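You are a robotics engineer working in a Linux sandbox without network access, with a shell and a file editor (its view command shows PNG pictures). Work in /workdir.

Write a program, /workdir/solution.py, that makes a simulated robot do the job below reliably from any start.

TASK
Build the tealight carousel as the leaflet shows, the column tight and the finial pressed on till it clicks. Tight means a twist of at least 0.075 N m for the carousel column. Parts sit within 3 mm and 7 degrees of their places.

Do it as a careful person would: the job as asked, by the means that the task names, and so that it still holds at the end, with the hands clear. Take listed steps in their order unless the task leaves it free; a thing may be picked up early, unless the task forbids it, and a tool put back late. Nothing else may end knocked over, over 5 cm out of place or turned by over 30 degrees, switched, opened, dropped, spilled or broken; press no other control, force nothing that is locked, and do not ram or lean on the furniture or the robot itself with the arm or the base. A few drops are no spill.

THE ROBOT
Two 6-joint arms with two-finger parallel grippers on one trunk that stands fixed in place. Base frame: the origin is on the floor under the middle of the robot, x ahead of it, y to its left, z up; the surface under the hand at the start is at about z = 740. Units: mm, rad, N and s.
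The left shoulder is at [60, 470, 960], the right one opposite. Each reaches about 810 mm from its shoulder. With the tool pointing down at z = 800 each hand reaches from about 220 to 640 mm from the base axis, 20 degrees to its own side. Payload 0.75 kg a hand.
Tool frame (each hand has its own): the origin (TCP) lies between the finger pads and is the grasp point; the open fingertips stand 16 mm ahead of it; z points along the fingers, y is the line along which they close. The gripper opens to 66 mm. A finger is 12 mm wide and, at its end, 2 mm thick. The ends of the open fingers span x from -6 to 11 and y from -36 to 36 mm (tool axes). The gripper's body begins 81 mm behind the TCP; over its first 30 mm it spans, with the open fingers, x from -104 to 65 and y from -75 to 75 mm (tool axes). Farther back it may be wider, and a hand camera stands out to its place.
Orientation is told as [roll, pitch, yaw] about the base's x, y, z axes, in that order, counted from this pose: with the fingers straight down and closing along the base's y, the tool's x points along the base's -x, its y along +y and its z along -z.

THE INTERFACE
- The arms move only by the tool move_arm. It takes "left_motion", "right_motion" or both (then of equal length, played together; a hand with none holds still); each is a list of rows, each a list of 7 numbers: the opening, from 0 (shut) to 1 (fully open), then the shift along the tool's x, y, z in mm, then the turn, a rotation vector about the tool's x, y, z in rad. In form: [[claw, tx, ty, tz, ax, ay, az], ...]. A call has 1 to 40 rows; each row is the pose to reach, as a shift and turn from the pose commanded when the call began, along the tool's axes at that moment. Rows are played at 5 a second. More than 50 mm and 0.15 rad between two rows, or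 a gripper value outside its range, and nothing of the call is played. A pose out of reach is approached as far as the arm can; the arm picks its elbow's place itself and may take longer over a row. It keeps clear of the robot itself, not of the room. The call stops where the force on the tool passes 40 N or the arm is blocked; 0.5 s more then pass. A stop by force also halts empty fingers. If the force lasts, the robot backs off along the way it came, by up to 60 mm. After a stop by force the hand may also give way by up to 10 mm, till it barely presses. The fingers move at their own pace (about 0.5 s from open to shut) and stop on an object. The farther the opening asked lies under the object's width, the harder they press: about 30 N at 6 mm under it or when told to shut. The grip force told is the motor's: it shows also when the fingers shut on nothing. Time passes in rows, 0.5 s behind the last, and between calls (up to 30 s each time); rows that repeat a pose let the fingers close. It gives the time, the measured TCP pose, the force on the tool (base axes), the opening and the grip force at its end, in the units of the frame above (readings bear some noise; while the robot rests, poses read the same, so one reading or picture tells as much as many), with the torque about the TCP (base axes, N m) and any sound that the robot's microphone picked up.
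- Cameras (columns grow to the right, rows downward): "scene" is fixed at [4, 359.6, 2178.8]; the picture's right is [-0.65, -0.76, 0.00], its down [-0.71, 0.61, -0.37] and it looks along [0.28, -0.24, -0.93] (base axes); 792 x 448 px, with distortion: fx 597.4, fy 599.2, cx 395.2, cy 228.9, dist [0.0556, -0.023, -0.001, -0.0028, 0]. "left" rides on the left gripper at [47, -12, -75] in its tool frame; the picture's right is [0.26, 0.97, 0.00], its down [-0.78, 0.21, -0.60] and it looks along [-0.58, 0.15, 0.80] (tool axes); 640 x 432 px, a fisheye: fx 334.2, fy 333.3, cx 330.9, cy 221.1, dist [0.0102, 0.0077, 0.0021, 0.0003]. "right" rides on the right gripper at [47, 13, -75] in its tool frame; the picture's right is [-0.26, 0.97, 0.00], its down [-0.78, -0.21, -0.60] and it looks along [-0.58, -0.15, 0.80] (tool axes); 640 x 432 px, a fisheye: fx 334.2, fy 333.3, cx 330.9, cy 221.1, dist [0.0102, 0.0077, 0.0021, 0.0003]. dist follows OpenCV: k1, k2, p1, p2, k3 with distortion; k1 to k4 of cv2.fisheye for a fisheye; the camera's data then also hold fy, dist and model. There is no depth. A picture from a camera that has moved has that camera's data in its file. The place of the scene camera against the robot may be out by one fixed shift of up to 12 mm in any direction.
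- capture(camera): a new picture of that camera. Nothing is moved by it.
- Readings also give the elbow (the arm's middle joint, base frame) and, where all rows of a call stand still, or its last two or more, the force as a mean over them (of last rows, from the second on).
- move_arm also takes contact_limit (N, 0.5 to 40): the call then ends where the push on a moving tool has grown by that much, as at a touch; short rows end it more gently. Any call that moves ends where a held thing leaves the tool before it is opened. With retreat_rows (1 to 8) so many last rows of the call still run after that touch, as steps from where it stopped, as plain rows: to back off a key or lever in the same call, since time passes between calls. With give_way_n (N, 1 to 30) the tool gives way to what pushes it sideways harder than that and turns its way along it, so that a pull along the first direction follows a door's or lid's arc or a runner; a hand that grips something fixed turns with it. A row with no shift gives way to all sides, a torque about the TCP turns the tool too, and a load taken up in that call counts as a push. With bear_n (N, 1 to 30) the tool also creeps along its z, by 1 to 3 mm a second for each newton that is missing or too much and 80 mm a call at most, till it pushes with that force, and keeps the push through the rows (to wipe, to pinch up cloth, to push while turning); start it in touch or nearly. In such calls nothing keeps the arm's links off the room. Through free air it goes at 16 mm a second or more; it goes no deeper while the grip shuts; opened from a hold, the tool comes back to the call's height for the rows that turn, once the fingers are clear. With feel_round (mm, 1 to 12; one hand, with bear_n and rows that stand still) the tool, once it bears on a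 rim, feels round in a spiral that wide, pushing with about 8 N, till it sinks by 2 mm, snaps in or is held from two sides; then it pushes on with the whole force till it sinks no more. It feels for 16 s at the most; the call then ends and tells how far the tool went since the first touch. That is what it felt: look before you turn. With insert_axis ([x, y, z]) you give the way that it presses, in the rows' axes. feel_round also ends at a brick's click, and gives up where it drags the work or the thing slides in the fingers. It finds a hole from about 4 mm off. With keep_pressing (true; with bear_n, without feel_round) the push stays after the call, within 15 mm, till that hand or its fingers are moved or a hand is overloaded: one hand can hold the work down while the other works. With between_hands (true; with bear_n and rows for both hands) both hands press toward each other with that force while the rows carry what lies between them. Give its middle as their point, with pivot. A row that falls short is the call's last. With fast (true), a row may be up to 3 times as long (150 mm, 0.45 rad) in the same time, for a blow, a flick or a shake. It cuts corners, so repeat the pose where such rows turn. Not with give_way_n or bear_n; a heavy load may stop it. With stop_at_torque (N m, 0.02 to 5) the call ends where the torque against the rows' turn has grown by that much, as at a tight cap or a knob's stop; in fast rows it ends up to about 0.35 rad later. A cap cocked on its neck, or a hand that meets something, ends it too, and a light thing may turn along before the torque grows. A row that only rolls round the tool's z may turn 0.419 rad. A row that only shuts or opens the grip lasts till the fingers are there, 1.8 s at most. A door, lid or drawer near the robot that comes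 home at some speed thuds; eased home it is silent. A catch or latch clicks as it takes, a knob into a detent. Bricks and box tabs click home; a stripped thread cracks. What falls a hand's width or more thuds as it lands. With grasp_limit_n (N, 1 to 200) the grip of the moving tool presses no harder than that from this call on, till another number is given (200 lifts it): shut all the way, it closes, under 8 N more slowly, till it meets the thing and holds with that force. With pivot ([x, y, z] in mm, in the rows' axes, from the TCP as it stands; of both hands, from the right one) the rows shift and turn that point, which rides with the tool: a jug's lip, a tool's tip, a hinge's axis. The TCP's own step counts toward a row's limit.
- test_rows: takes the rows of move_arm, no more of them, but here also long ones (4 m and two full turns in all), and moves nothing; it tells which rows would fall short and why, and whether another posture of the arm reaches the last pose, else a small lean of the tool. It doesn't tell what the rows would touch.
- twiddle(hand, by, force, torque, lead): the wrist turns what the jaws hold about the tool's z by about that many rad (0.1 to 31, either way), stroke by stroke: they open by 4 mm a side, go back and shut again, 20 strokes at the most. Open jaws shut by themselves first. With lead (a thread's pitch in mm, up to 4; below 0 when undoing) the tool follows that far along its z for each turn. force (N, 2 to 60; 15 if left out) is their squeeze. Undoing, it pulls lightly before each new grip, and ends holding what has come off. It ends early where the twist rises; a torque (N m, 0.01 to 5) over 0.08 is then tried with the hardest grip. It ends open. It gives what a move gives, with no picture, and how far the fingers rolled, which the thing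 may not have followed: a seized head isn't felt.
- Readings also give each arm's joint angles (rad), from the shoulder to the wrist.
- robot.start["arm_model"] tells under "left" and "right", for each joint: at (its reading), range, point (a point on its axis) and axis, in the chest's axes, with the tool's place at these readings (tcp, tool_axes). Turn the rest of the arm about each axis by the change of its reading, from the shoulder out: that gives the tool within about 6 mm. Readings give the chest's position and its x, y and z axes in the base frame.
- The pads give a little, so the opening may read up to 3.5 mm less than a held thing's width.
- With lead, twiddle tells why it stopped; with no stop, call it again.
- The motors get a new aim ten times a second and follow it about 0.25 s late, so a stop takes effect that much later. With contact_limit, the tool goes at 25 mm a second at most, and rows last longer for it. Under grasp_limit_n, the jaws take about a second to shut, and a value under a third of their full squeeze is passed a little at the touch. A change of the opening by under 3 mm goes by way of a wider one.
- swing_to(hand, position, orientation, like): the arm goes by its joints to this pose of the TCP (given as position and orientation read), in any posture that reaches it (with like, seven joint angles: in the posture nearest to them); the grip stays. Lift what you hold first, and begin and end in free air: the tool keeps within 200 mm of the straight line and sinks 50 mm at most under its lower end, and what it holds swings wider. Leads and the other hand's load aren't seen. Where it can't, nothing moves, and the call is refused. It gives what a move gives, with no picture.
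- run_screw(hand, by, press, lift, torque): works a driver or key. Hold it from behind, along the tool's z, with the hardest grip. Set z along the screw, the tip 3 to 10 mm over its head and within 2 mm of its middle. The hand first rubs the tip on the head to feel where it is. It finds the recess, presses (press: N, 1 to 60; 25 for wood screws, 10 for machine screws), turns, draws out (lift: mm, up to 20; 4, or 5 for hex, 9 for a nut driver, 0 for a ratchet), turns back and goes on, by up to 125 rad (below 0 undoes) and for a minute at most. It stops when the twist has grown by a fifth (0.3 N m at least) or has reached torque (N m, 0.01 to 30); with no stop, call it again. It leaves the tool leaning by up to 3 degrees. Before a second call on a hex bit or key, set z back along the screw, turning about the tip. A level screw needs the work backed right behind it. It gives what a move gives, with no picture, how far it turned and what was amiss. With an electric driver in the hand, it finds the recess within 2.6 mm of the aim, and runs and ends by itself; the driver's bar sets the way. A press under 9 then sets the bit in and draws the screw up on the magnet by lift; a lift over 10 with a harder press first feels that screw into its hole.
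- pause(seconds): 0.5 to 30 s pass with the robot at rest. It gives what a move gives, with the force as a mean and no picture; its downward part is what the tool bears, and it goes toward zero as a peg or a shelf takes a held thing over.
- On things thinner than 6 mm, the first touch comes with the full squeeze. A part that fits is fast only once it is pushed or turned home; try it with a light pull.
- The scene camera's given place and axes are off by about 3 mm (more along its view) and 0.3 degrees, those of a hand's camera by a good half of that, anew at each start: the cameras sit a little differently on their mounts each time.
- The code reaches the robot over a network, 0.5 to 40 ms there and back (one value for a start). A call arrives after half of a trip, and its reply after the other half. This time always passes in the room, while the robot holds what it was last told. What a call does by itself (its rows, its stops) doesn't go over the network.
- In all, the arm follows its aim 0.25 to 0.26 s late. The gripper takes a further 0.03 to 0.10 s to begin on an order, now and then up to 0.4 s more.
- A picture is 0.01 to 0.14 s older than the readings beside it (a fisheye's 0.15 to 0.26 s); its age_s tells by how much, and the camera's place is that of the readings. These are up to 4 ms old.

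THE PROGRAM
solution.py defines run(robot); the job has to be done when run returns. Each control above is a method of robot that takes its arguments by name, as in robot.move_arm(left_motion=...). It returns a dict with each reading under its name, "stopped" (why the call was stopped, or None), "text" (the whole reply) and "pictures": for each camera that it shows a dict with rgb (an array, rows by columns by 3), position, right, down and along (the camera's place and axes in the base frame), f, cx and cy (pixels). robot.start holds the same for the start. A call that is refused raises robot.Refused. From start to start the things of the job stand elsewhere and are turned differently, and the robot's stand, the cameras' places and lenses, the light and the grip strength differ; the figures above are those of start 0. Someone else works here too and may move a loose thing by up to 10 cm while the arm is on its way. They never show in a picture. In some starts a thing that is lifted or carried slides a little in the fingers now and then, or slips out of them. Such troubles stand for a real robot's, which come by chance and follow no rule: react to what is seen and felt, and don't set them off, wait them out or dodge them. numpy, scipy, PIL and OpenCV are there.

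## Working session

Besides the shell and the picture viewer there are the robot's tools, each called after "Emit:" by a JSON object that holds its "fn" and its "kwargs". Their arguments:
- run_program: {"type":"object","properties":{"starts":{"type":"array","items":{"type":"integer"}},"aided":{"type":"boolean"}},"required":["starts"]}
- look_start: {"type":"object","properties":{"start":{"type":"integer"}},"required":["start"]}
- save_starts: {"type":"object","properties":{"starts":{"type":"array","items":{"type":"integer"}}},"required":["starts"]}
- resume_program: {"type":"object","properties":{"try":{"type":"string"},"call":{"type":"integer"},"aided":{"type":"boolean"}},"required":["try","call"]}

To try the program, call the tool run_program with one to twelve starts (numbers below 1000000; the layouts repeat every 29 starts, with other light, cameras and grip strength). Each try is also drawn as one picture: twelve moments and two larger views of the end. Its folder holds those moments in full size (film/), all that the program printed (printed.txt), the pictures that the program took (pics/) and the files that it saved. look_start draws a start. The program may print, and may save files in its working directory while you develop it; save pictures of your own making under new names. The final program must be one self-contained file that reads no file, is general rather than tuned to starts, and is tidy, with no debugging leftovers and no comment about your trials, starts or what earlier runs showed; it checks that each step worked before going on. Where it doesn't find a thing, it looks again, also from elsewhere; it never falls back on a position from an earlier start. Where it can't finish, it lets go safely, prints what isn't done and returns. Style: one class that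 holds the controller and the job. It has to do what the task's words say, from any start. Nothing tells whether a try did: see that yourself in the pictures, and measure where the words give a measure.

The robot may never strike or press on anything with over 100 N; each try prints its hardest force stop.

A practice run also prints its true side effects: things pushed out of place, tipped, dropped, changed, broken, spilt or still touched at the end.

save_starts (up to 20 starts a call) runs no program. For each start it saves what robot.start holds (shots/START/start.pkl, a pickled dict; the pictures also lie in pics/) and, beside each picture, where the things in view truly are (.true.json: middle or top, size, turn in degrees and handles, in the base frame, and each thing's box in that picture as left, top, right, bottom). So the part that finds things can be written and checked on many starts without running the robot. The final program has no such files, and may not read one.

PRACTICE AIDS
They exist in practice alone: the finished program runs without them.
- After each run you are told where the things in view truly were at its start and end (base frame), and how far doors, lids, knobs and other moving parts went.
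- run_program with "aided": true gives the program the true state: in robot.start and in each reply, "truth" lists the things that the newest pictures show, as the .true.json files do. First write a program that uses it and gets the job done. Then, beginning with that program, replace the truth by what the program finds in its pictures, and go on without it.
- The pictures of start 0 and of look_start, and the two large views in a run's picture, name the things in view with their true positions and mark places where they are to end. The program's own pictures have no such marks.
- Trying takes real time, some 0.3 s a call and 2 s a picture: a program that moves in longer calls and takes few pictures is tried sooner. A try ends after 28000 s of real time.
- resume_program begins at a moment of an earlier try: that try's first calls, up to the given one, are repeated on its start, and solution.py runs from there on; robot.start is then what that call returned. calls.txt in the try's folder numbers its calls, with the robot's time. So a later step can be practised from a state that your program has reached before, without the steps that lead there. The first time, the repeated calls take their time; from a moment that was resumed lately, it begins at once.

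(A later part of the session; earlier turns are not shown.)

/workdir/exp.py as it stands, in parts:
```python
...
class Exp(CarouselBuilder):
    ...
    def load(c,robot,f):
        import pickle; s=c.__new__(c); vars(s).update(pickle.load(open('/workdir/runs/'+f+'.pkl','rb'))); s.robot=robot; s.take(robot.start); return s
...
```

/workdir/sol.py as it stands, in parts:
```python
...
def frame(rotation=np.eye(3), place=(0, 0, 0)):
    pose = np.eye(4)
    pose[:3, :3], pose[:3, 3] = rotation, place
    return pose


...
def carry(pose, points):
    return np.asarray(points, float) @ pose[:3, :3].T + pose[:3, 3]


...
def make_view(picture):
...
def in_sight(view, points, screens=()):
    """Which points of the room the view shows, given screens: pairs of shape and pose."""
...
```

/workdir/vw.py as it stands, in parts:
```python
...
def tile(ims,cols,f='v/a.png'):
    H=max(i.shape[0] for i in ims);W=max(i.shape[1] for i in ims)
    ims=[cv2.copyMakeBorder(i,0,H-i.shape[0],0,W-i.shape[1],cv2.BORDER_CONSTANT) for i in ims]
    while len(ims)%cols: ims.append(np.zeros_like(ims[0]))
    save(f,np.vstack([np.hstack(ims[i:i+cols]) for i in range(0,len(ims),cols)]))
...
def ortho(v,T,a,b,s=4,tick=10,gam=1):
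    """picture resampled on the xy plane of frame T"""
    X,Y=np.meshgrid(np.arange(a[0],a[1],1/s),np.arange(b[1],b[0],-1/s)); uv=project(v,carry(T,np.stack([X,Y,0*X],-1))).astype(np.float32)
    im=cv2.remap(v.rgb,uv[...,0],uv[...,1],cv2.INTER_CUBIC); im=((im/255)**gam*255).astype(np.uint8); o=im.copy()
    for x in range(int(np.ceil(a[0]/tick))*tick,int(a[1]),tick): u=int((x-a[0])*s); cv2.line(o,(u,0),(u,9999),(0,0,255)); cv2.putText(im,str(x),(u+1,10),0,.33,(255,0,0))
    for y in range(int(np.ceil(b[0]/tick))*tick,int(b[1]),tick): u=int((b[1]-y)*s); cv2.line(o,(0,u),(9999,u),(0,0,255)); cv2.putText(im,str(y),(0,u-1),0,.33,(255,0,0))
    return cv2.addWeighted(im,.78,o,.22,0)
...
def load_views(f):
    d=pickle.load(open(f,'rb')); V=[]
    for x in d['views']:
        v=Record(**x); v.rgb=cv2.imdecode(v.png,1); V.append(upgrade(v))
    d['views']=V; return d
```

```bash
cd /workdir && cat exp.py t6.py om.py vw.py kin.py solution.py
```

```text
import sys; sys.path.insert(0,'/workdir')
from sol import *
from kin import Rec,dump_views
import vw,time
np.set_printoptions(precision=2,suppress=True,linewidth=170)
FLAT=np.array([3,3,.01,1e-4,1e-4,.1])
NAMES={'beeswax tealight':'tealight','carousel base':'base','green deck':'deck','wooden tulip':'tulip','vane hub':'hub','card vane':'vane'}
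class Exp(CarouselBuilder):
    n=0
    def say(s,*a): print('%.0f'%s.reply['time_s'],*a)
    def shot(s,v,tag,*pairs,P=None,half=45):
        im,pr=vw.aimed(v,carry(v.tool,[8,0,22]) if P is None else P,half,400)
        for k,(sh,p) in enumerate(pairs):
            for u in pr(carry(p,sh.points[visible_edges(v,sh,p,[q for q in pairs if q[0] is not sh])])): cv2.circle(im,(int(u[0]*16),int(u[1]*16)),12,[(0,0,255),(255,0,0),(0,255,0)][k%3],-1,cv2.LINE_AA,4)
        cv2.putText(im,'%d %s'%(s.n,tag),(3,14),0,.5,(255,255,0)); vw.save('o%03d.png'%s.n,im); s.n+=1
    def add(s,kind,pose): t=Record(kind=kind,pose=pose,hand=None); s.things.append(t); return t
    def boot(s):
        for h in HANDS:
            s.swing(h,arm_joints(h,frame(DOWN,[300,400*SIDE[h],1000])))
        for h in HANDS:
            for x,y,z,yaw in ((460,180,950,-.6),(480,270,940,-1.6),(340,200,940,.6)):
                s.follow(h,[arm_joints(h,frame(rot_z(yaw*SIDE[h])@DOWN@rot_y(.2),[x,y*SIDE[h],z]))]); s.look(h)
            s.park(h)
        for k,x,y in (('vane rack',-90,255),('vane rack',-90,-255),('tulip rack',115,-290)): s.add(k,shift(*(s.mat+[x,y]),MAT_Z))
    def screens(s,t): return [(SHAPES[o.kind],s.pose_of(o)) for o in s.things if o is not t]
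    def refit(s,t,v,spread=FLAT,reaches=(8,5,3,2,2)):
        T,a,n=fit_edges([v],SHAPES[t.kind],t.pose,spread,reaches,s.screens(t)); s.say('refit',t.kind,difference(T,t.pose)*[1,1,1,57,57,57],'%.2f'%a,n,v.on_grid); t.pose=T; return a
    def regrip(s,h,v,spread=(1,.4,1,.015,.025,.015),reaches=(6,4,3,2,2)):
        a=s.arms[h]; T0=v.tool@a.grip; T,ag,n=fit_edges([v],SHAPES[a.load.kind],T0,np.array(spread),reaches); g=inverse(v.tool)@T
        s.say('grip',difference(g,a.grip)*[1,1,1,57,57,57],'%.2f'%ag,n,'w',a.width); a.grip=g
    def mark(s,name):
        import pickle; n=len(s.robot.log)-1+getattr(s,'calls0',0); s.say('MARK',name,'call',n)
        pickle.dump(dict({k:v for k,v in vars(s).items() if k not in('robot','scene','reply')},calls0=n),open(name+'.pkl','wb'))
    @classmethod
    def load(c,robot,f):
        import pickle; s=c.__new__(c); vars(s).update(pickle.load(open('/workdir/runs/'+f+'.pkl','rb'))); s.robot=robot; s.take(robot.start); return s
    def creep(s,h,pose,point,axis,ahead,**k):
        r=super().creep(h,pose,point,axis,ahead,**k); al,sd=s.miss(h,pose,point,axis); print('      creep %.1f left %.1f'%(ahead,al),sd,s.arms[h].force,s.extra()); return r
    def extra(s): return {k:v for k,v in s.reply.items() if v and not isinstance(v,list) and not k.startswith(('left','right','time','text','chest','pictures','truth'))} or ''
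    def grab(s,t,p,spread=FLAT,lift=30):
        h=p.hand; a=s.arms[h]; s.park(OTHER[h]); s.say('pick',t.kind,h,'lean',np.degrees(p.grasp.lean).round(),'cost %.1f'%p.cost,p.opening)
        a.claw=1.; s.travel(h,t.pose@p.held_at@shift(z=-APPROACH)); v=s.look(h); assert s.refit(t,v,spread)>.45; s.shot(v,'pre',(SHAPES[t.kind],t.pose),P=carry(t.pose,SHAPES[t.kind].middle))
        s.set_claw(h,p.opening); G=t.pose@p.held_at; ax=G[:3,2]
        s.move(h,G@shift(z=-20),15,relax=False); s.say(' above',s.settle(h,G@shift(z=-15),TIP,ax,1.,3))
        s.say(' at',s.settle(h,G,TIP,ax,.8))
        s.set_claw(h,0); s.say(' shut',a.width,s.reply[h+'_grasp_force'],difference(G,s.tool(h))[:3])
        a.load=t; t.hand=h; a.grip=inverse(s.tool(h))@t.pose; a.grip[1,3]-=carry(a.grip,carry(p.held_at,TIP))[1]
        if lift:
            s.move(h,shift(z=lift)@s.tool(h),8); v=s.look(h); s.regrip(h,v); s.shot(v,'held',(SHAPES[t.kind],v.tool@a.grip))
    def drop(s,h,extra=10,back=30):
        a=s.arms[h]; t=a.load; s.relax(h); t.pose=s.pose_of(t); s.set_claw(h,min(66,a.width+extra)); t.hand=None; a.load=None
        s.move(h,s.tool(h)@shift(z=-back),8)
    def hover(s,h,host,goals,entry,first=12,low=(0,0,0)):
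        a=s.arms[h]; t=a.load; pts=near(s.obstacles(),goals[0],400)
        c,goal=s.best_setting(h,a.grip,a.width,goals,max(entry,first),pts); rel=inverse(host.pose)@goal; s.say('setting cost',c)
        tool=lambda up:shift(z=up)@host.pose@rel@inverse(a.grip)
        s.travel(h,tool(max(first,entry+12)+8))
        for up in (max(first,entry+12),entry+3):
            if up<entry+4: s.move(h,tool(up+5),6,relax=False)
            ok=s.settle(h,tool(up),carry(a.grip,low),-UP,.5 if up<entry+4 else 1.5); v=s.look(h); s.regrip(h,v); s.refit(host,v); s.shot(v,'hover',(SHAPES[t.kind],v.tool@a.grip),(SHAPES[host.kind],host.pose))
            s.say(' hover',ok,difference(v.tool@a.grip,host.pose@rel)*[1,1,1,57,57,57])
        return tool
    def insert(s,h,host,goals,entry,push=3,first=12,low=(0,0,0)):
        a=s.arms[h]; t=a.load; tool=s.hover(h,host,goals,entry,first,low); pt=carry(a.grip,low)
        s.settle(h,tool(entry+1.5),pt,-UP,.4,4); blocked=0
        for i in range(20):
            left=s.miss(h,tool(0),pt,-UP)[0]; st=2.5 if left>entry-3 else min(8,max(left,1.5)); s.creep(h,tool(0),pt,-UP,st); got=left-s.miss(h,tool(0),pt,-UP)[0]
            blocked=max(0,blocked+st-got) if got<.6*st else 0
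            if blocked>push or left-got<-2: break
        v=s.look(h); s.regrip(h,v); s.shot(v,'in',(SHAPES[t.kind],v.tool@a.grip),(SHAPES[host.kind],host.pose)); s.say(' in',difference(v.tool@a.grip,tool(0)@a.grip)*[1,1,1,57,57,57]); return tool
    def fetch(s,t,goals,entry,spread=FLAT,hands=HANDS):
        pts={h:near(s.obstacles([t]),goals[0],400) for h in HANDS}; t0=time.time()
        p=s.best_pick(t,lambda h,g:s.best_setting(h,inverse(g.pose),g.width,goals,entry,pts[h])[0] if g.fits else np.inf,hands); s.say('planned in %.1f'%(time.time()-t0))
        s.grab(t,p,spread); return p.hand
    def put(s,t,host,goals,entry,spread=FLAT,**k):
        h=s.fetch(t,goals,max(entry,k.get('first',0)),spread); s.insert(h,host,goals,entry,**k); return h
    def set_down(s,t,h,spot):
        a=s.arms[h]; pts=s.obstacles([t]); p=s.best_pick(t,lambda h,g:s.best_setting(h,inverse(g.pose),g.width,spot,5,pts)[0],[h])
        s.grab(t,p); goal=s.best_setting(h,a.grip,14,spot,5,pts)[1]; s.travel(h,shift(z=25)@goal@inverse(a.grip)); s.move(h,shift(z=-2)@goal@inverse(a.grip),4,relax=False); s.say('set',difference(s.pose_of(t),goal)*[1,1,1,57,57,57])
        s.drop(h,back=70); t.pose=frame(rot_z(np.arctan2(t.pose[1,0],t.pose[0,0])),[*t.pose[:2,3],748]); s.check(h,t,FLAT)
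    def check(s,h,t,spread=(2,2,2,.05,.05,.1)):
        v=s.look(h); s.refit(t,v,np.array(spread)); s.shot(v,'after',(SHAPES[t.kind],t.pose),P=carry(t.pose,SHAPES[t.kind].middle))
    def seed0(s):
        d=np.array([*(s.mat-[454,0]),0])
        P=lambda x,y,yaw=0,z=748:frame(rot_z(np.radians(yaw)),np.array([x,y,z])+d)
        s.base=s.add('base',P(509.5,-18.9,175)); s.tea=[s.add('tealight',P(*p)) for p in ((293.4,33),(282.4,170),(322.5,-121.7),(315.4,-302))]
        s.deck=s.add('deck',P(293.6,264.2,-4)); s.tul=[s.add('tulip',P(*p)) for p in ((527.4,-213),(299.4,-246),(312.6,-191.8))]
        s.hub=s.add('hub',P(564.3,-159.8,-90)); s.col=s.add('column',P(569.4,150.2,22.6)); s.fin=s.add('finial',P(415.4,312.1))
        s.v0=s.add('vane',P(364.4,255.2,0,766)); s.v88=s.add('vane',frame(turn_by(np.radians([-75.83,64.99,-82.73])),np.array([457.24,-134.4,752.46])+d)@shift(.9,0,0))
from vw import *
import time,sys
NAMES={'beeswax tealight':'tealight','carousel base':'base','green deck':'deck','wooden tulip':'tulip','vane hub':'hub','card vane':'vane'}
KIT=(('base',1),('tealight',4),('deck',1),('tulip',3),('hub',1),('column',1),('finial',1),('vane',6))
def detect(f):
    d=load_views(f); V=[v for v in d['views'] if v.on_grid or getattr(v,'good',False)]; s=CarouselBuilder.__new__(CarouselBuilder); s.mat=d['mat']; s.things=[]
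    for v in V: label_colours(v,s.mat,np.ones(3,np.float32)); v.screens=hand_parts(v.hand,v.tool,v.width)[:2]
    for k,x,y in (('vane rack',-90,255),('vane rack',-90,-255),('tulip rack',115,-290)): s.things.append(Record(kind=k,pose=shift(*(s.mat+[x,y]),MAT_Z),hand=None,lost=False))
    out=[]; T={}
    for kind,n in KIT:
        t=time.time()
        for i in range(n):
            r=s.find(kind,V,s.screens())
            if r: r.hand=None; r.lost=False; s.things.append(r)
            else: out.append('MISSING '+kind); break
        T[kind]=round(time.time()-t,1)
    return s,V,d,out,T
if __name__=='__main__':
  ims=[]
  for k in sys.argv[2:]:
    s,V,d,out,T=detect('runs/%s_start%s/survey.pkl'%(sys.argv[1],k)); tr=[(NAMES[t['name']],np.array(t['centre']),t) for t in d['truth'] if t['name'] in NAMES]
    off=np.array([454 if s.mat[0]<479 else 504,np.round(s.mat[1]/50)*50])-s.mat; line=[]
    for t in s.things[3:]:
        c=carry(t.pose,[41,0,3] if t.kind=='vane' else SHAPES[t.kind].middle)+[*off,0]; m=[(np.linalg.norm(c-p),i) for i,(n,p,_) in enumerate(tr) if n==t.kind]
        e,i=min(m) if m else (0,None); tilt=np.degrees(np.arccos(min(t.pose[2,2],1))); dt=tilt-tr[i][2]['tilt'] if m else tilt
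        bad=e>3 or abs(dt)>5 or t.trust<.6
        line.append('%s%.0f'%(t.kind[:2],t.trust*100)+('(e%.0f t%.0f/%.0f a%.2f s%.2f)'%(e,tilt,tilt-dt,t.agreement,t.share) if bad else ''))
        if bad:
            for v in s.views_of(V,carry(t.pose,SHAPES[t.kind].middle),2): im=overlay(v,SHAPES[t.kind],t.pose,n=190); cv2.putText(im,'%s %s'%(k,line[-1][:9]),(2,12),0,.4,(255,255,0)); ims.append(im)
    print(k,len(V),' '.join(line),out,'%.0fs'%sum(T.values()))
  print(T)
  if ims: tile(ims[:60],10)
import sys,glob,cv2,numpy as np
fs=sorted(glob.glob(sys.argv[1]+'/o[0-9]*.png')); a=int(sys.argv[2]) if len(sys.argv)>2 else 0; b=int(sys.argv[3]) if len(sys.argv)>3 else a+20
ims=[cv2.resize(cv2.imread(f),(360,360),interpolation=cv2.INTER_AREA) for f in fs[a:b]]; c=5
while len(ims)%c: ims.append(0*ims[0])
cv2.imwrite('/workdir/v/a.png',np.vstack([np.hstack(ims[i:i+c]) for i in range(0,len(ims),c)])); print(len(fs))
from sol import *
import pickle
np.set_printoptions(precision=2,suppress=True,linewidth=170)
def save(f,rgb): cv2.imwrite(f,np.ascontiguousarray(rgb[:,:,::-1]))
def tile(ims,cols,f='v/a.png'):
    H=max(i.shape[0] for i in ims);W=max(i.shape[1] for i in ims)
    ims=[cv2.copyMakeBorder(i,0,H-i.shape[0],0,W-i.shape[1],cv2.BORDER_CONSTANT) for i in ims]
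    while len(ims)%cols: ims.append(np.zeros_like(ims[0]))
    save(f,np.vstack([np.hstack(ims[i:i+cols]) for i in range(0,len(ims),cols)]))
def aimed(v,P,half,n=300):
    """pinhole view aimed at P, upright; returns image and a projector"""
    P=np.array(P,float); c=v.pose[:3,3]; z=unit(P-c); x=np.cross(z,UP); x=unit(x) if np.linalg.norm(x)>.05 else -v.pose[:3,0]; y=np.cross(z,x); d=np.linalg.norm(P-c)
    g=(np.arange(n)-(n-1)/2)*2*half/n; G=P+g[None,:,None]*x+g[:,None,None]*y
    uv=project(v,G).astype(np.float32); im=cv2.remap(v.rgb,uv[...,0],uv[...,1],cv2.INTER_CUBIC)
    def pr(X):
        X=np.asarray(X,float)-c; s=d/(X@z); return np.stack([X@x*s,X@y*s],-1)*n/2/half+(n-1)/2
    return im,pr
def upgrade(v):
    v.screens=[]
    return v
def ortho(v,T,a,b,s=4,tick=10,gam=1):
    """picture resampled on the xy plane of frame T"""
    X,Y=np.meshgrid(np.arange(a[0],a[1],1/s),np.arange(b[1],b[0],-1/s)); uv=project(v,carry(T,np.stack([X,Y,0*X],-1))).astype(np.float32)
    im=cv2.remap(v.rgb,uv[...,0],uv[...,1],cv2.INTER_CUBIC); im=((im/255)**gam*255).astype(np.uint8); o=im.copy()
    for x in range(int(np.ceil(a[0]/tick))*tick,int(a[1]),tick): u=int((x-a[0])*s); cv2.line(o,(u,0),(u,9999),(0,0,255)); cv2.putText(im,str(x),(u+1,10),0,.33,(255,0,0))
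    for y in range(int(np.ceil(b[0]/tick))*tick,int(b[1]),tick): u=int((b[1]-y)*s); cv2.line(o,(0,u),(9999,u),(0,0,255)); cv2.putText(im,str(y),(0,u-1),0,.33,(255,0,0))
    return cv2.addWeighted(im,.78,o,.22,0)
def overlay(v,shape,pose,half=None,n=300,extra=()):
    im,pr=aimed(v,carry(pose,shape.middle),half or shape.radius*1.2,n)
    for k,(s,p) in enumerate([(shape,pose)]+list(extra)):
        i=visible_edges(v,s,p)
        for u in pr(carry(p,s.points[i])): cv2.circle(im,(int(u[0]*16),int(u[1]*16)),12,(0,0,255) if k==0 else (255,255,0),-1,cv2.LINE_AA,4)
    return im
def load_views(f):
    d=pickle.load(open(f,'rb')); V=[]
    for x in d['views']:
        v=Record(**x); v.rgb=cv2.imdecode(v.png,1); V.append(upgrade(v))
    d['views']=V; return d
import numpy as np, pickle, time, cv2
from scipy.spatial.transform import Rotation as Rot
DOWN=np.diag([-1.,1,-1])
SIGN={'left':np.array([-1,1,1,-1,1,-1.]),'right':np.ones(6)}
SHOULDER={'left':np.array([60,470,960.]),'right':np.array([60,-470,960.])}
LO=np.array([-3.05,-1.81,0.035,-3.05,-1.83,-3.05]); HI=np.array([3.05,1.22,3.10,3.05,2.19,3.05])
def rx(a): c,s=np.cos(a),np.sin(a); return np.array([[1,0,0],[0,c,-s],[0,s,c]])
def ry(a): c,s=np.cos(a),np.sin(a); return np.array([[c,0,s],[0,1,0],[-s,0,c]])
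def rz(a): c,s=np.cos(a),np.sin(a); return np.array([[c,-s,0],[s,c,0],[0,0,1]])
def frame(R=np.eye(3),p=(0,0,0)):
    T=np.eye(4); T[:3,:3]=R; T[:3,3]=p; return T
def pose(r,h): return frame(Rot.from_euler('xyz',r[h+'_orientation']).as_matrix()@DOWN,r[h+'_position'])
def mk(p,rpy): return frame(Rot.from_euler('xyz',rpy).as_matrix()@DOWN,p)
def joints(r,h): return np.delete(r[h+'_joint angles'],2)*SIGN[h]
L3=199.7
def chain(h,q):
    R1=rz(q[0]); R2=R1@ry(q[1]); R3=R2@ry(q[2]); R4=R3@rz(q[3]); R5=R4@ry(q[4]); R6=R5@rz(q[5])
    s=SHOULDER[h]; e=s+R2@[60,0,300]; w=e+R3[:,2]*300; t=w+R6[:,2]*L3
    return frame(R6,t),np.array([s,s,e,e,w,w]),np.array([R1[:,2],R2[:,1],R3[:,1],R4[:,2],R5[:,1],R6[:,2]])
def fk(h,q): return chain(h,q)[0]
def jac(h,q):
    T,P,A=chain(h,q); return np.vstack([np.cross(A,T[:3,3]-P).T,A.T])
def ik(h,T,flip=False):
    w=T[:3,3]-T[:3,2]*L3-SHOULDER[h]; r=np.hypot(w[0],w[1]); d=np.linalg.norm(w); a=np.hypot(60,300); b=300.; off=np.arctan2(60,300)
    c=(d*d-a*a-b*b)/(2*a*b)
    if abs(c)>1: return None
    e=np.arccos(c); q1=np.arctan2(w[1],w[0]); q2=np.arctan2(r,w[2])-np.arctan2(b*np.sin(e),a+b*c)-off; q3=e+off
    M=(rz(q1)@ry(q2+q3)).T@T[:3,:3]; s=-1 if flip else 1
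    return np.array([q1,q2,q3,np.arctan2(s*M[1,2],s*M[0,2]),s*np.arccos(np.clip(M[2,2],-1,1)),np.arctan2(s*M[2,1],-s*M[2,0])])
def ok(q): return q is not None and np.all(q>LO+.1) and np.all(q<HI-.1) and q[2]>.45
class Rec:
    def __init__(s,robot): s.r=robot; s.log=[('start',{},robot.start)]; s.start=robot.start; s.Refused=robot.Refused; s.note=None
    def __getattr__(s,n):
        def f(**k):
            r=getattr(s.r,n)(**k); s.log.append((n,dict(k,note=s.note),r)); return r
        return f
    def dump(s):
        out=[]
        for n,k,r in s.log:
            r=dict(r); r['pictures']={c:dict(p,rgb=cv2.imencode('.png',p['rgb'])[1]) for c,p in r.get('pictures',{}).items()}; out.append((n,k,r))
        pickle.dump(out,open('log.pkl','wb'))
def readlog(d):
    L=pickle.load(open(d+'/log.pkl','rb'))
    for n,k,r in L:
        for p in r['pictures'].values(): p['rgb']=cv2.imdecode(p['rgb'],1)
    return L
class Simple:
    def __init__(s,robot): s.robot=robot; s.r=robot.start; s.cmd={h:pose(s.r,h) for h in SIGN}; s.g={h:1.0 for h in SIGN}
    def swing(s,h,T):
        s.robot.note={h:T}
        s.r=s.robot.swing_to(hand=h,position=T[:3,3].tolist(),orientation=Rot.from_matrix(T[:3,:3]@DOWN).as_euler('xyz').tolist()); s.cmd[h]=T; return s.r
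    def goq(s,qs,hold=0,step=30,**kw):
        paths={}; n=1
        for h,q in qs.items():
            q0=ik(h,s.cmd[h]); P=[fk(h,q0+(q-q0)*t) for t in np.linspace(0,1,11)]
            d=max(max(np.linalg.norm(a[:3,3]-b[:3,3])/step,Rot.from_matrix(a[:3,:3].T@b[:3,:3]).magnitude()/.13) for a,b in zip(P,P[1:]))
            n=max(n,int(np.ceil(d*10))); paths[h]=(q0,q)
        return s.play({h:[fk(h,a+(b-a)*(i+1)/n) for i in range(n)]+[fk(h,b)]*hold for h,(a,b) in paths.items()},**kw)
    def play(s,paths,**kw):
        n=len(next(iter(paths.values())))
        for i in range(0,n,20):
            arg={}
            for h,P in paths.items():
                I=np.linalg.inv(s.cmd[h]); arg[h+'_motion']=[[s.g[h],*map(float,(I@T)[:3,3]),*map(float,Rot.from_matrix((I@T)[:3,:3]).as_rotvec())] for T in P[i:i+20]]; s.cmd[h]=P[i:i+20][-1]
            s.robot.note=dict(s.cmd)
            s.r=s.robot.move_arm(**arg,**kw)
            if s.r['stopped']: print('STOPPED',s.r['stopped'])
        return s.r
def dump_views(V,f,**extra):
    out=[]
    for v in V:
        d={k:x for k,x in vars(v).items() if k not in('tones','screens','labels','rgb')}; d['png']=cv2.imencode('.png',v.rgb)[1]; out.append(d)
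    pickle.dump(dict(views=out,**extra),open(f,'wb'))
import sys; sys.path.insert(0,'/workdir')
from exp import *
def run(robot):
    robot=Rec(robot); s=Exp(robot)
    try:
        s.boot(); s.seed0(); b=s.base
        p=s.best_pick(b,lambda h,g:0,['right']); h=p.hand; s.grab(b,p,lift=0)
        goal=shift(-100,18,0)@s.tool(h); s.move(h,goal,6)
        s.drop(h,back=50); b.pose=frame(rot_z(np.arctan2(b.pose[1,0],b.pose[0,0])),[*b.pose[:2,3],748]); s.set_claw(h,66); v=s.look(h); s.refit(b,v,FLAT*[3,3,1,1,1,3],(20,14,8,5,3,2)); s.say(b.pose[:3,3])
        t=s.tea[1]; h=s.put(t,b,b.pose@shift(*RINGS[3])@turns(24),5); s.drop(h); s.check(h,t)
        t=s.col; s.set_down(t,'left',shift(440,175,748)@turns(24))
        goals=b.pose@shift(z=BASE_TOP)@turns(24); h=s.fetch(t,goals,11); s.mark('colheld')
        s.insert(h,b,goals,11); s.relax(h); s.mark('colon'); a=s.arms[h]
        for i in range(3):
            r=s.take(robot.twiddle(hand=h,by=12.,force=15,torque=.12,lead=1.25)); print(r['text'].split('left_position')[0],r['text'].split('chest axes')[1][60:],s.extra()); s.say(s.tool(h)[:3,3]-b.pose[:3,3],a.width)
            v=s.look(h); s.refit(b,v); t.hand=None; t.pose=s.tool(h)@a.grip; s.shot(v,'tw',(SHAPES[t.kind],t.pose),(SHAPES['base'],b.pose),half=70); s.mark('tw%d'%i)
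    finally: robot.dump()
```

View /workdir/start0/pics/000_scene.png

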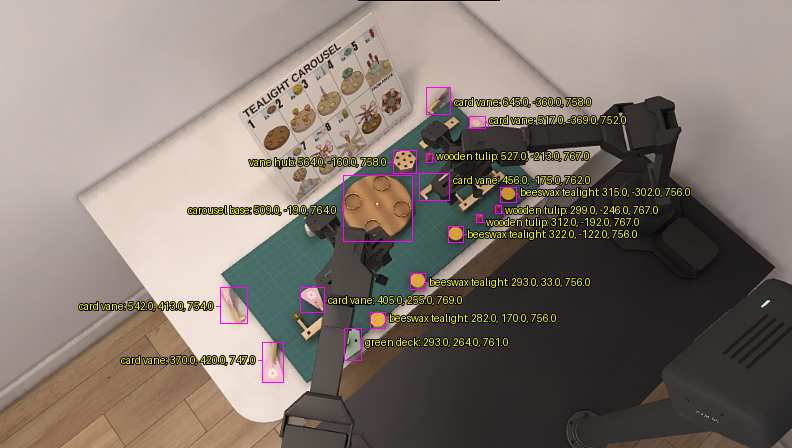

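```bash
cd /workdir && ls runs runs/008_start0 runs/013_start0 shots/0 v; python3 -c "
import json;d=json.load(open('shots/0/pics/000_scene.true.json')) if False else None
import glob;print(glob.glob('shots/0/*')+glob.glob('shots/0/*/*'))"; cat runs/013_start0/printed.txt | tail -40
```

```text
runs:
002_start1
004_start0
005_start0
005_start12
005_start5
005_start8
006_start0
007_start0
008_start0
008_start1
008_start10
008_start11
008_start2
008_start3
008_start4
008_start5
008_start6
008_start7
008_start8
008_start9
009_start0
010_start0
011_start0
012_start0
013_start0
014_start0
015_start0

runs/008_start0:
calls.txt
film
film.png
pics
printed.txt
solution.py
survey.pkl

runs/013_start0:
calls.txt
film
film.png
log.pkl
o000.png
o001.png
o002.png
pics
printed.txt
solution.py

shots/0:
pics
start.pkl

v:
a.png
b.png
['shots/0/start.pkl', 'shots/0/pics', 'shots/0/pics/000_scene.png', 'shots/0/pics/000_left.json', 'shots/0/pics/000_left.png', 'shots/0/pics/000_scene.json', 'shots/0/pics/000_scene.true.json', 'shots/0/pics/000_right.true.json', 'shots/0/pics/000_right.png', 'shots/0/pics/000_left.true.json', 'shots/0/pics/000_right.json']
33 pick base right lean -24.0 cost 1.4 21.6
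38 refit base [-0.32  0.03  0.   -0.   -0.   -0.06] 0.78 228 True
      creep 4.6 left 0.5 [-0.31  0.34 -0.01] [-7.7 -6.4  2.1] 
41  above True
      creep 12.2 left 2.8 [-0.05 -0.22 -0.08] [-6.9 -7.   1.1] 
      creep 2.6 left -0.6 [0.21 0.18 0.12] [-7.  -6.8  2.7] 
43  at True
44  shut 6.9 30.3 [-0.1  -0.29  0.54]
55 refit base [ 0.3  -0.33  0.   -0.   -0.   -0.04] 0.82 233 True
55 [411.8   6.8 748. ]
55 planned in 1.8
55 pick tealight right lean -36.0 cost 10.6 51.8
60 refit tealight [ 0.18  1.84  0.   -0.    0.    0.38] 0.76 110 True
      creep 4.0 left 0.4 [ 0.16 -0.08 -0.06] [-3.5 -9.4  2. ] 
63  above True
      creep 12.1 left 4.2 [-0.2   0.75  0.54] [ -4.3 -10.4   2.5] 
      creep 3.7 left -0.3 [-0.37  0.24  0.18] [ -4.3 -10.5   2.1] 
65  at True
67  shut 36.6 29.7 [ 0.23 -1.09 -0.49]
68 grip [-1.41 -0.16 -1.2   0.2   1.7  -0.13] 0.61 90 w 36.6
Traceback (most recent call last):
  File "solution.py", line 10, in run
    t=s.tea[1]; h=s.put(t,b,b.pose@shift(*RINGS[3])@turns(24),5); s.drop(h); s.check(h,t)
                  ~~~~~^^^^^^^^^^^^^^^^^^^^^^^^^^^^^^^^^^^^^^^^^
  File "/workdir/exp.py", line 76, in put
    h=s.fetch(t,goals,max(entry,k.get('first',0)),spread); s.insert(h,host,goals,entry,**k); return h
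                                                           ~~~~~~~~^^^^^^^^^^^^^^^^^^^^^^^^
  File "/workdir/exp.py", line 64, in insert
    a=s.arms[h]; t=a.load; tool=s.hover(h,host,goals,entry,first,low); pt=carry(a.grip,low)
                                ~~~~~~~^^^^^^^^^^^^^^^^^^^^^^^^^^^^^^
  File "/workdir/exp.py", line 55, in hover
    c,goal=s.best_setting(h,a.grip,a.width,goals,max(entry,first),pts); rel=inverse(host.pose)@goal; s.say('setting cost',c)
                                                                            ~~~~~~~~~~~~~~~~~~^~~~~
ValueError: matmul: Input operand 1 does not have enough dimensions (has 0, gufunc core with signature (n?,k),(k,m?)->(n?,m?) requires 1)
```

```bash
cd /workdir && python3 - <<'E'
from vw import *
d=pickle.load(open('views0.pkl','rb'))
print(type(d), len(d))
try:
    for i,v in enumerate(d if isinstance(d,list) else d['views']):
        print(i, getattr(v,'tag',None) if not isinstance(v,dict) else v.get('tag'), end='; ')
except Exception as e: print(e)
E
ls pics | head; ls runs/00[4-7]*/pics | head -80 | tr '\n' ' '
```

```text
<class 'list'> 105
0 start; 1 park; 2 start; 3 park; 4 hub; 5 hub; 6 hub; 7 hub; 8 hub; 9 hub; 10 tulip; 11 tulip; 12 tulip; 13 tulip; 14 tulip; 15 tulip; 16 tea; 17 tea; 18 tea; 19 tea; 20 tea; 21 tea; 22 vane88; 23 vane88; 24 vane88; 25 vane88; 26 vane88; 27 vane88; 28 vane27; 29 vane27; 30 vane27; 31 vane27; 32 vane27; 33 vane27; 34 base; 35 base; 36 base; 37 base; 38 base; 39 base; 40 settle; 41 settle; 42 settle; 43 settle; 44 settle; 45 settle; 46 settle; 47 settle; 48 settle; 49 settle; 50 settle; 51 settle; 52 claw; 53 claw; 54 claw; 55 claw; 56 claw; 57 deck; 58 deck; 59 deck; 60 deck; 61 deck; 62 deck; 63 vane0; 64 vane0; 65 vane0; 66 vane0; 67 vane0; 68 vane0; 69 finial; 70 finial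; 71 finial; 72 finial; 73 finial; 74 finial; 75 vane34; 76 vane34; 77 vane34; 78 vane34; 79 vane34; 80 vane34; 81 column; 82 column; 83 column; 84 column; 85 column; 86 column; 87 claw; 88 claw; 89 claw; 90 claw; 91 claw; 92 self; 93 grip; 94 self; 95 grip; 96 self; 97 grip; 98 self; 99 grip; 100 self; 101 grip; 102 self; 103 grip; 104 grip; runs/004_start0/pics: 000_left.json 000_left.png 000_right.json 000_right.png 000_scene.json 000_scene.png 002_right.json 002_right.png 004_right.json 004_right.png 007_right.json 007_right.png 011_right.json 011_right.png 014_right.json 014_right.png 016_right.json 016_right.png 018_right.json 018_right.png 021_right.json 021_right.png 050_left.json 050_left.png 053_left.json 053_left.png 056_left.json 056_left.png  runs/005_start0/pics: 000_left.json 000_left.png 000_right.json 000_right.png 000_scene.json 000_scene.png 005_left.json 005_left.png 006_right.json 006_right.png 008_left.json 008_left.png 009_right.json 009_right.png 013_left.json 013_left.png 014_right.json 014_right.png 018_left.json 018_left.png 019_right.json 019_right.png 021_left.json 021_left.png 022_right.json 022_right.png 026_left.json 026_left.png 027_right.json 027_right.png 031_left.json 031_left.png 032_right.json 032_right.png 034_left.json 034_left.png 035_right.json 035_right.png 038_left.json 038_left.png 039_right.json 039_right.png 041_left.json 041_left.png 042_right.json 042_right.png 045_left.json 045_left.png 046_right.json 
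```

```bash
cd /workdir && python3 - <<'E'
from vw import *
d=load_views('runs/008_start0/survey.pkl'); m=d['mat']
T=frame(np.c_[[0,-1,0],[np.sin(.49),0,np.cos(.49)],np.cross([0,-1,0],[np.sin(.49),0,np.cos(.49)])],[m[0]+207,m[1]-85,740])
best=None
ims=[]
for v in d['views']:
    P=carry(T,[[x,y,0] for x in range(-220,221,40) for y in range(0,281,40)])
    n=in_sight(v,P).mean()
    if n>.7: ims.append((n,ortho(v,T,(-240,240),(-10,300),s=2,tick=1000)))
ims.sort(key=lambda a:-a[0]); print([round(a[0],2) for a in ims])
tile([a[1] for a in ims[:2]],2)
E
```

```text
[]Traceback (most recent call last):
  File "<stdin>", line 11, in <module>
  File "/workdir/vw.py", line 6, in tile
    H=max(i.shape[0] for i in ims);W=max(i.shape[1] for i in ims)
ValueError: max() iterable argument is empty
```

View /workdir/v/a.png

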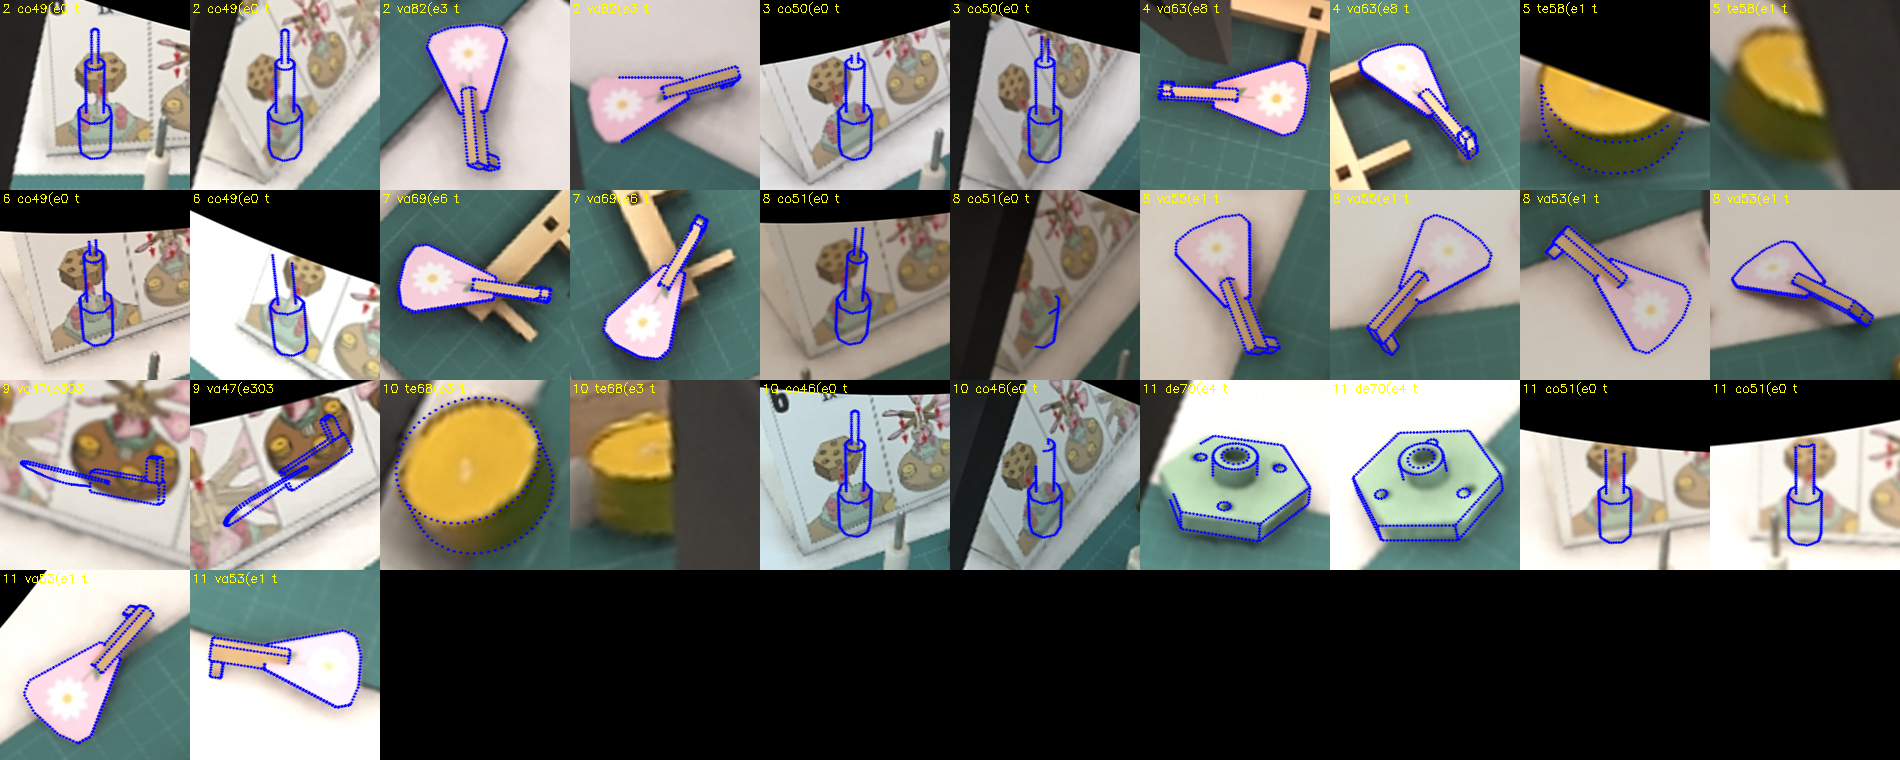

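```bash
cd /workdir && python3 - <<'E'
from vw import *
ims=[]
for k in (0,1,2,3):
  d=load_views('runs/008_start%d/survey.pkl'%k); m=d['mat']
  T=frame(np.c_[[0,-1,0],[np.sin(.49),0,np.cos(.49)],np.cross([0,-1,0],[np.sin(.49),0,np.cos(.49)])],[m[0]+207,m[1]-85,740])
  for v in d['views']:
    P=carry(T,[[x,y,0] for x in range(-220,221,40) for y in range(0,281,40)])
    n=in_sight(v,P).mean()
    ims.append((n,v,T))
ims.sort(key=lambda a:-a[0]); print([round(a[0],2) for a in ims[:6]])
import glob,json
s=pickle.load(open('shots/0/start.pkl','rb')); v=make_view(s['pictures']['scene'])
T=frame(np.c_[[0,-1,0],[np.sin(.49),0,np.cos(.49)],np.cross([0,-1,0],[np.sin(.49),0,np.cos(.49)])],[454+207,-85,740])
tile([ortho(a[1],a[2],(-240,240),(-10,300),s=2,tick=1000) for a in ims[:1]]+[ortho(v,T,(-240,240),(-10,300),s=2,tick=1000)],2)
E
```

```text
[np.float64(0.78), np.float64(0.7), np.float64(0.66), np.float64(0.6), np.float64(0.6), np.float64(0.57)]
```

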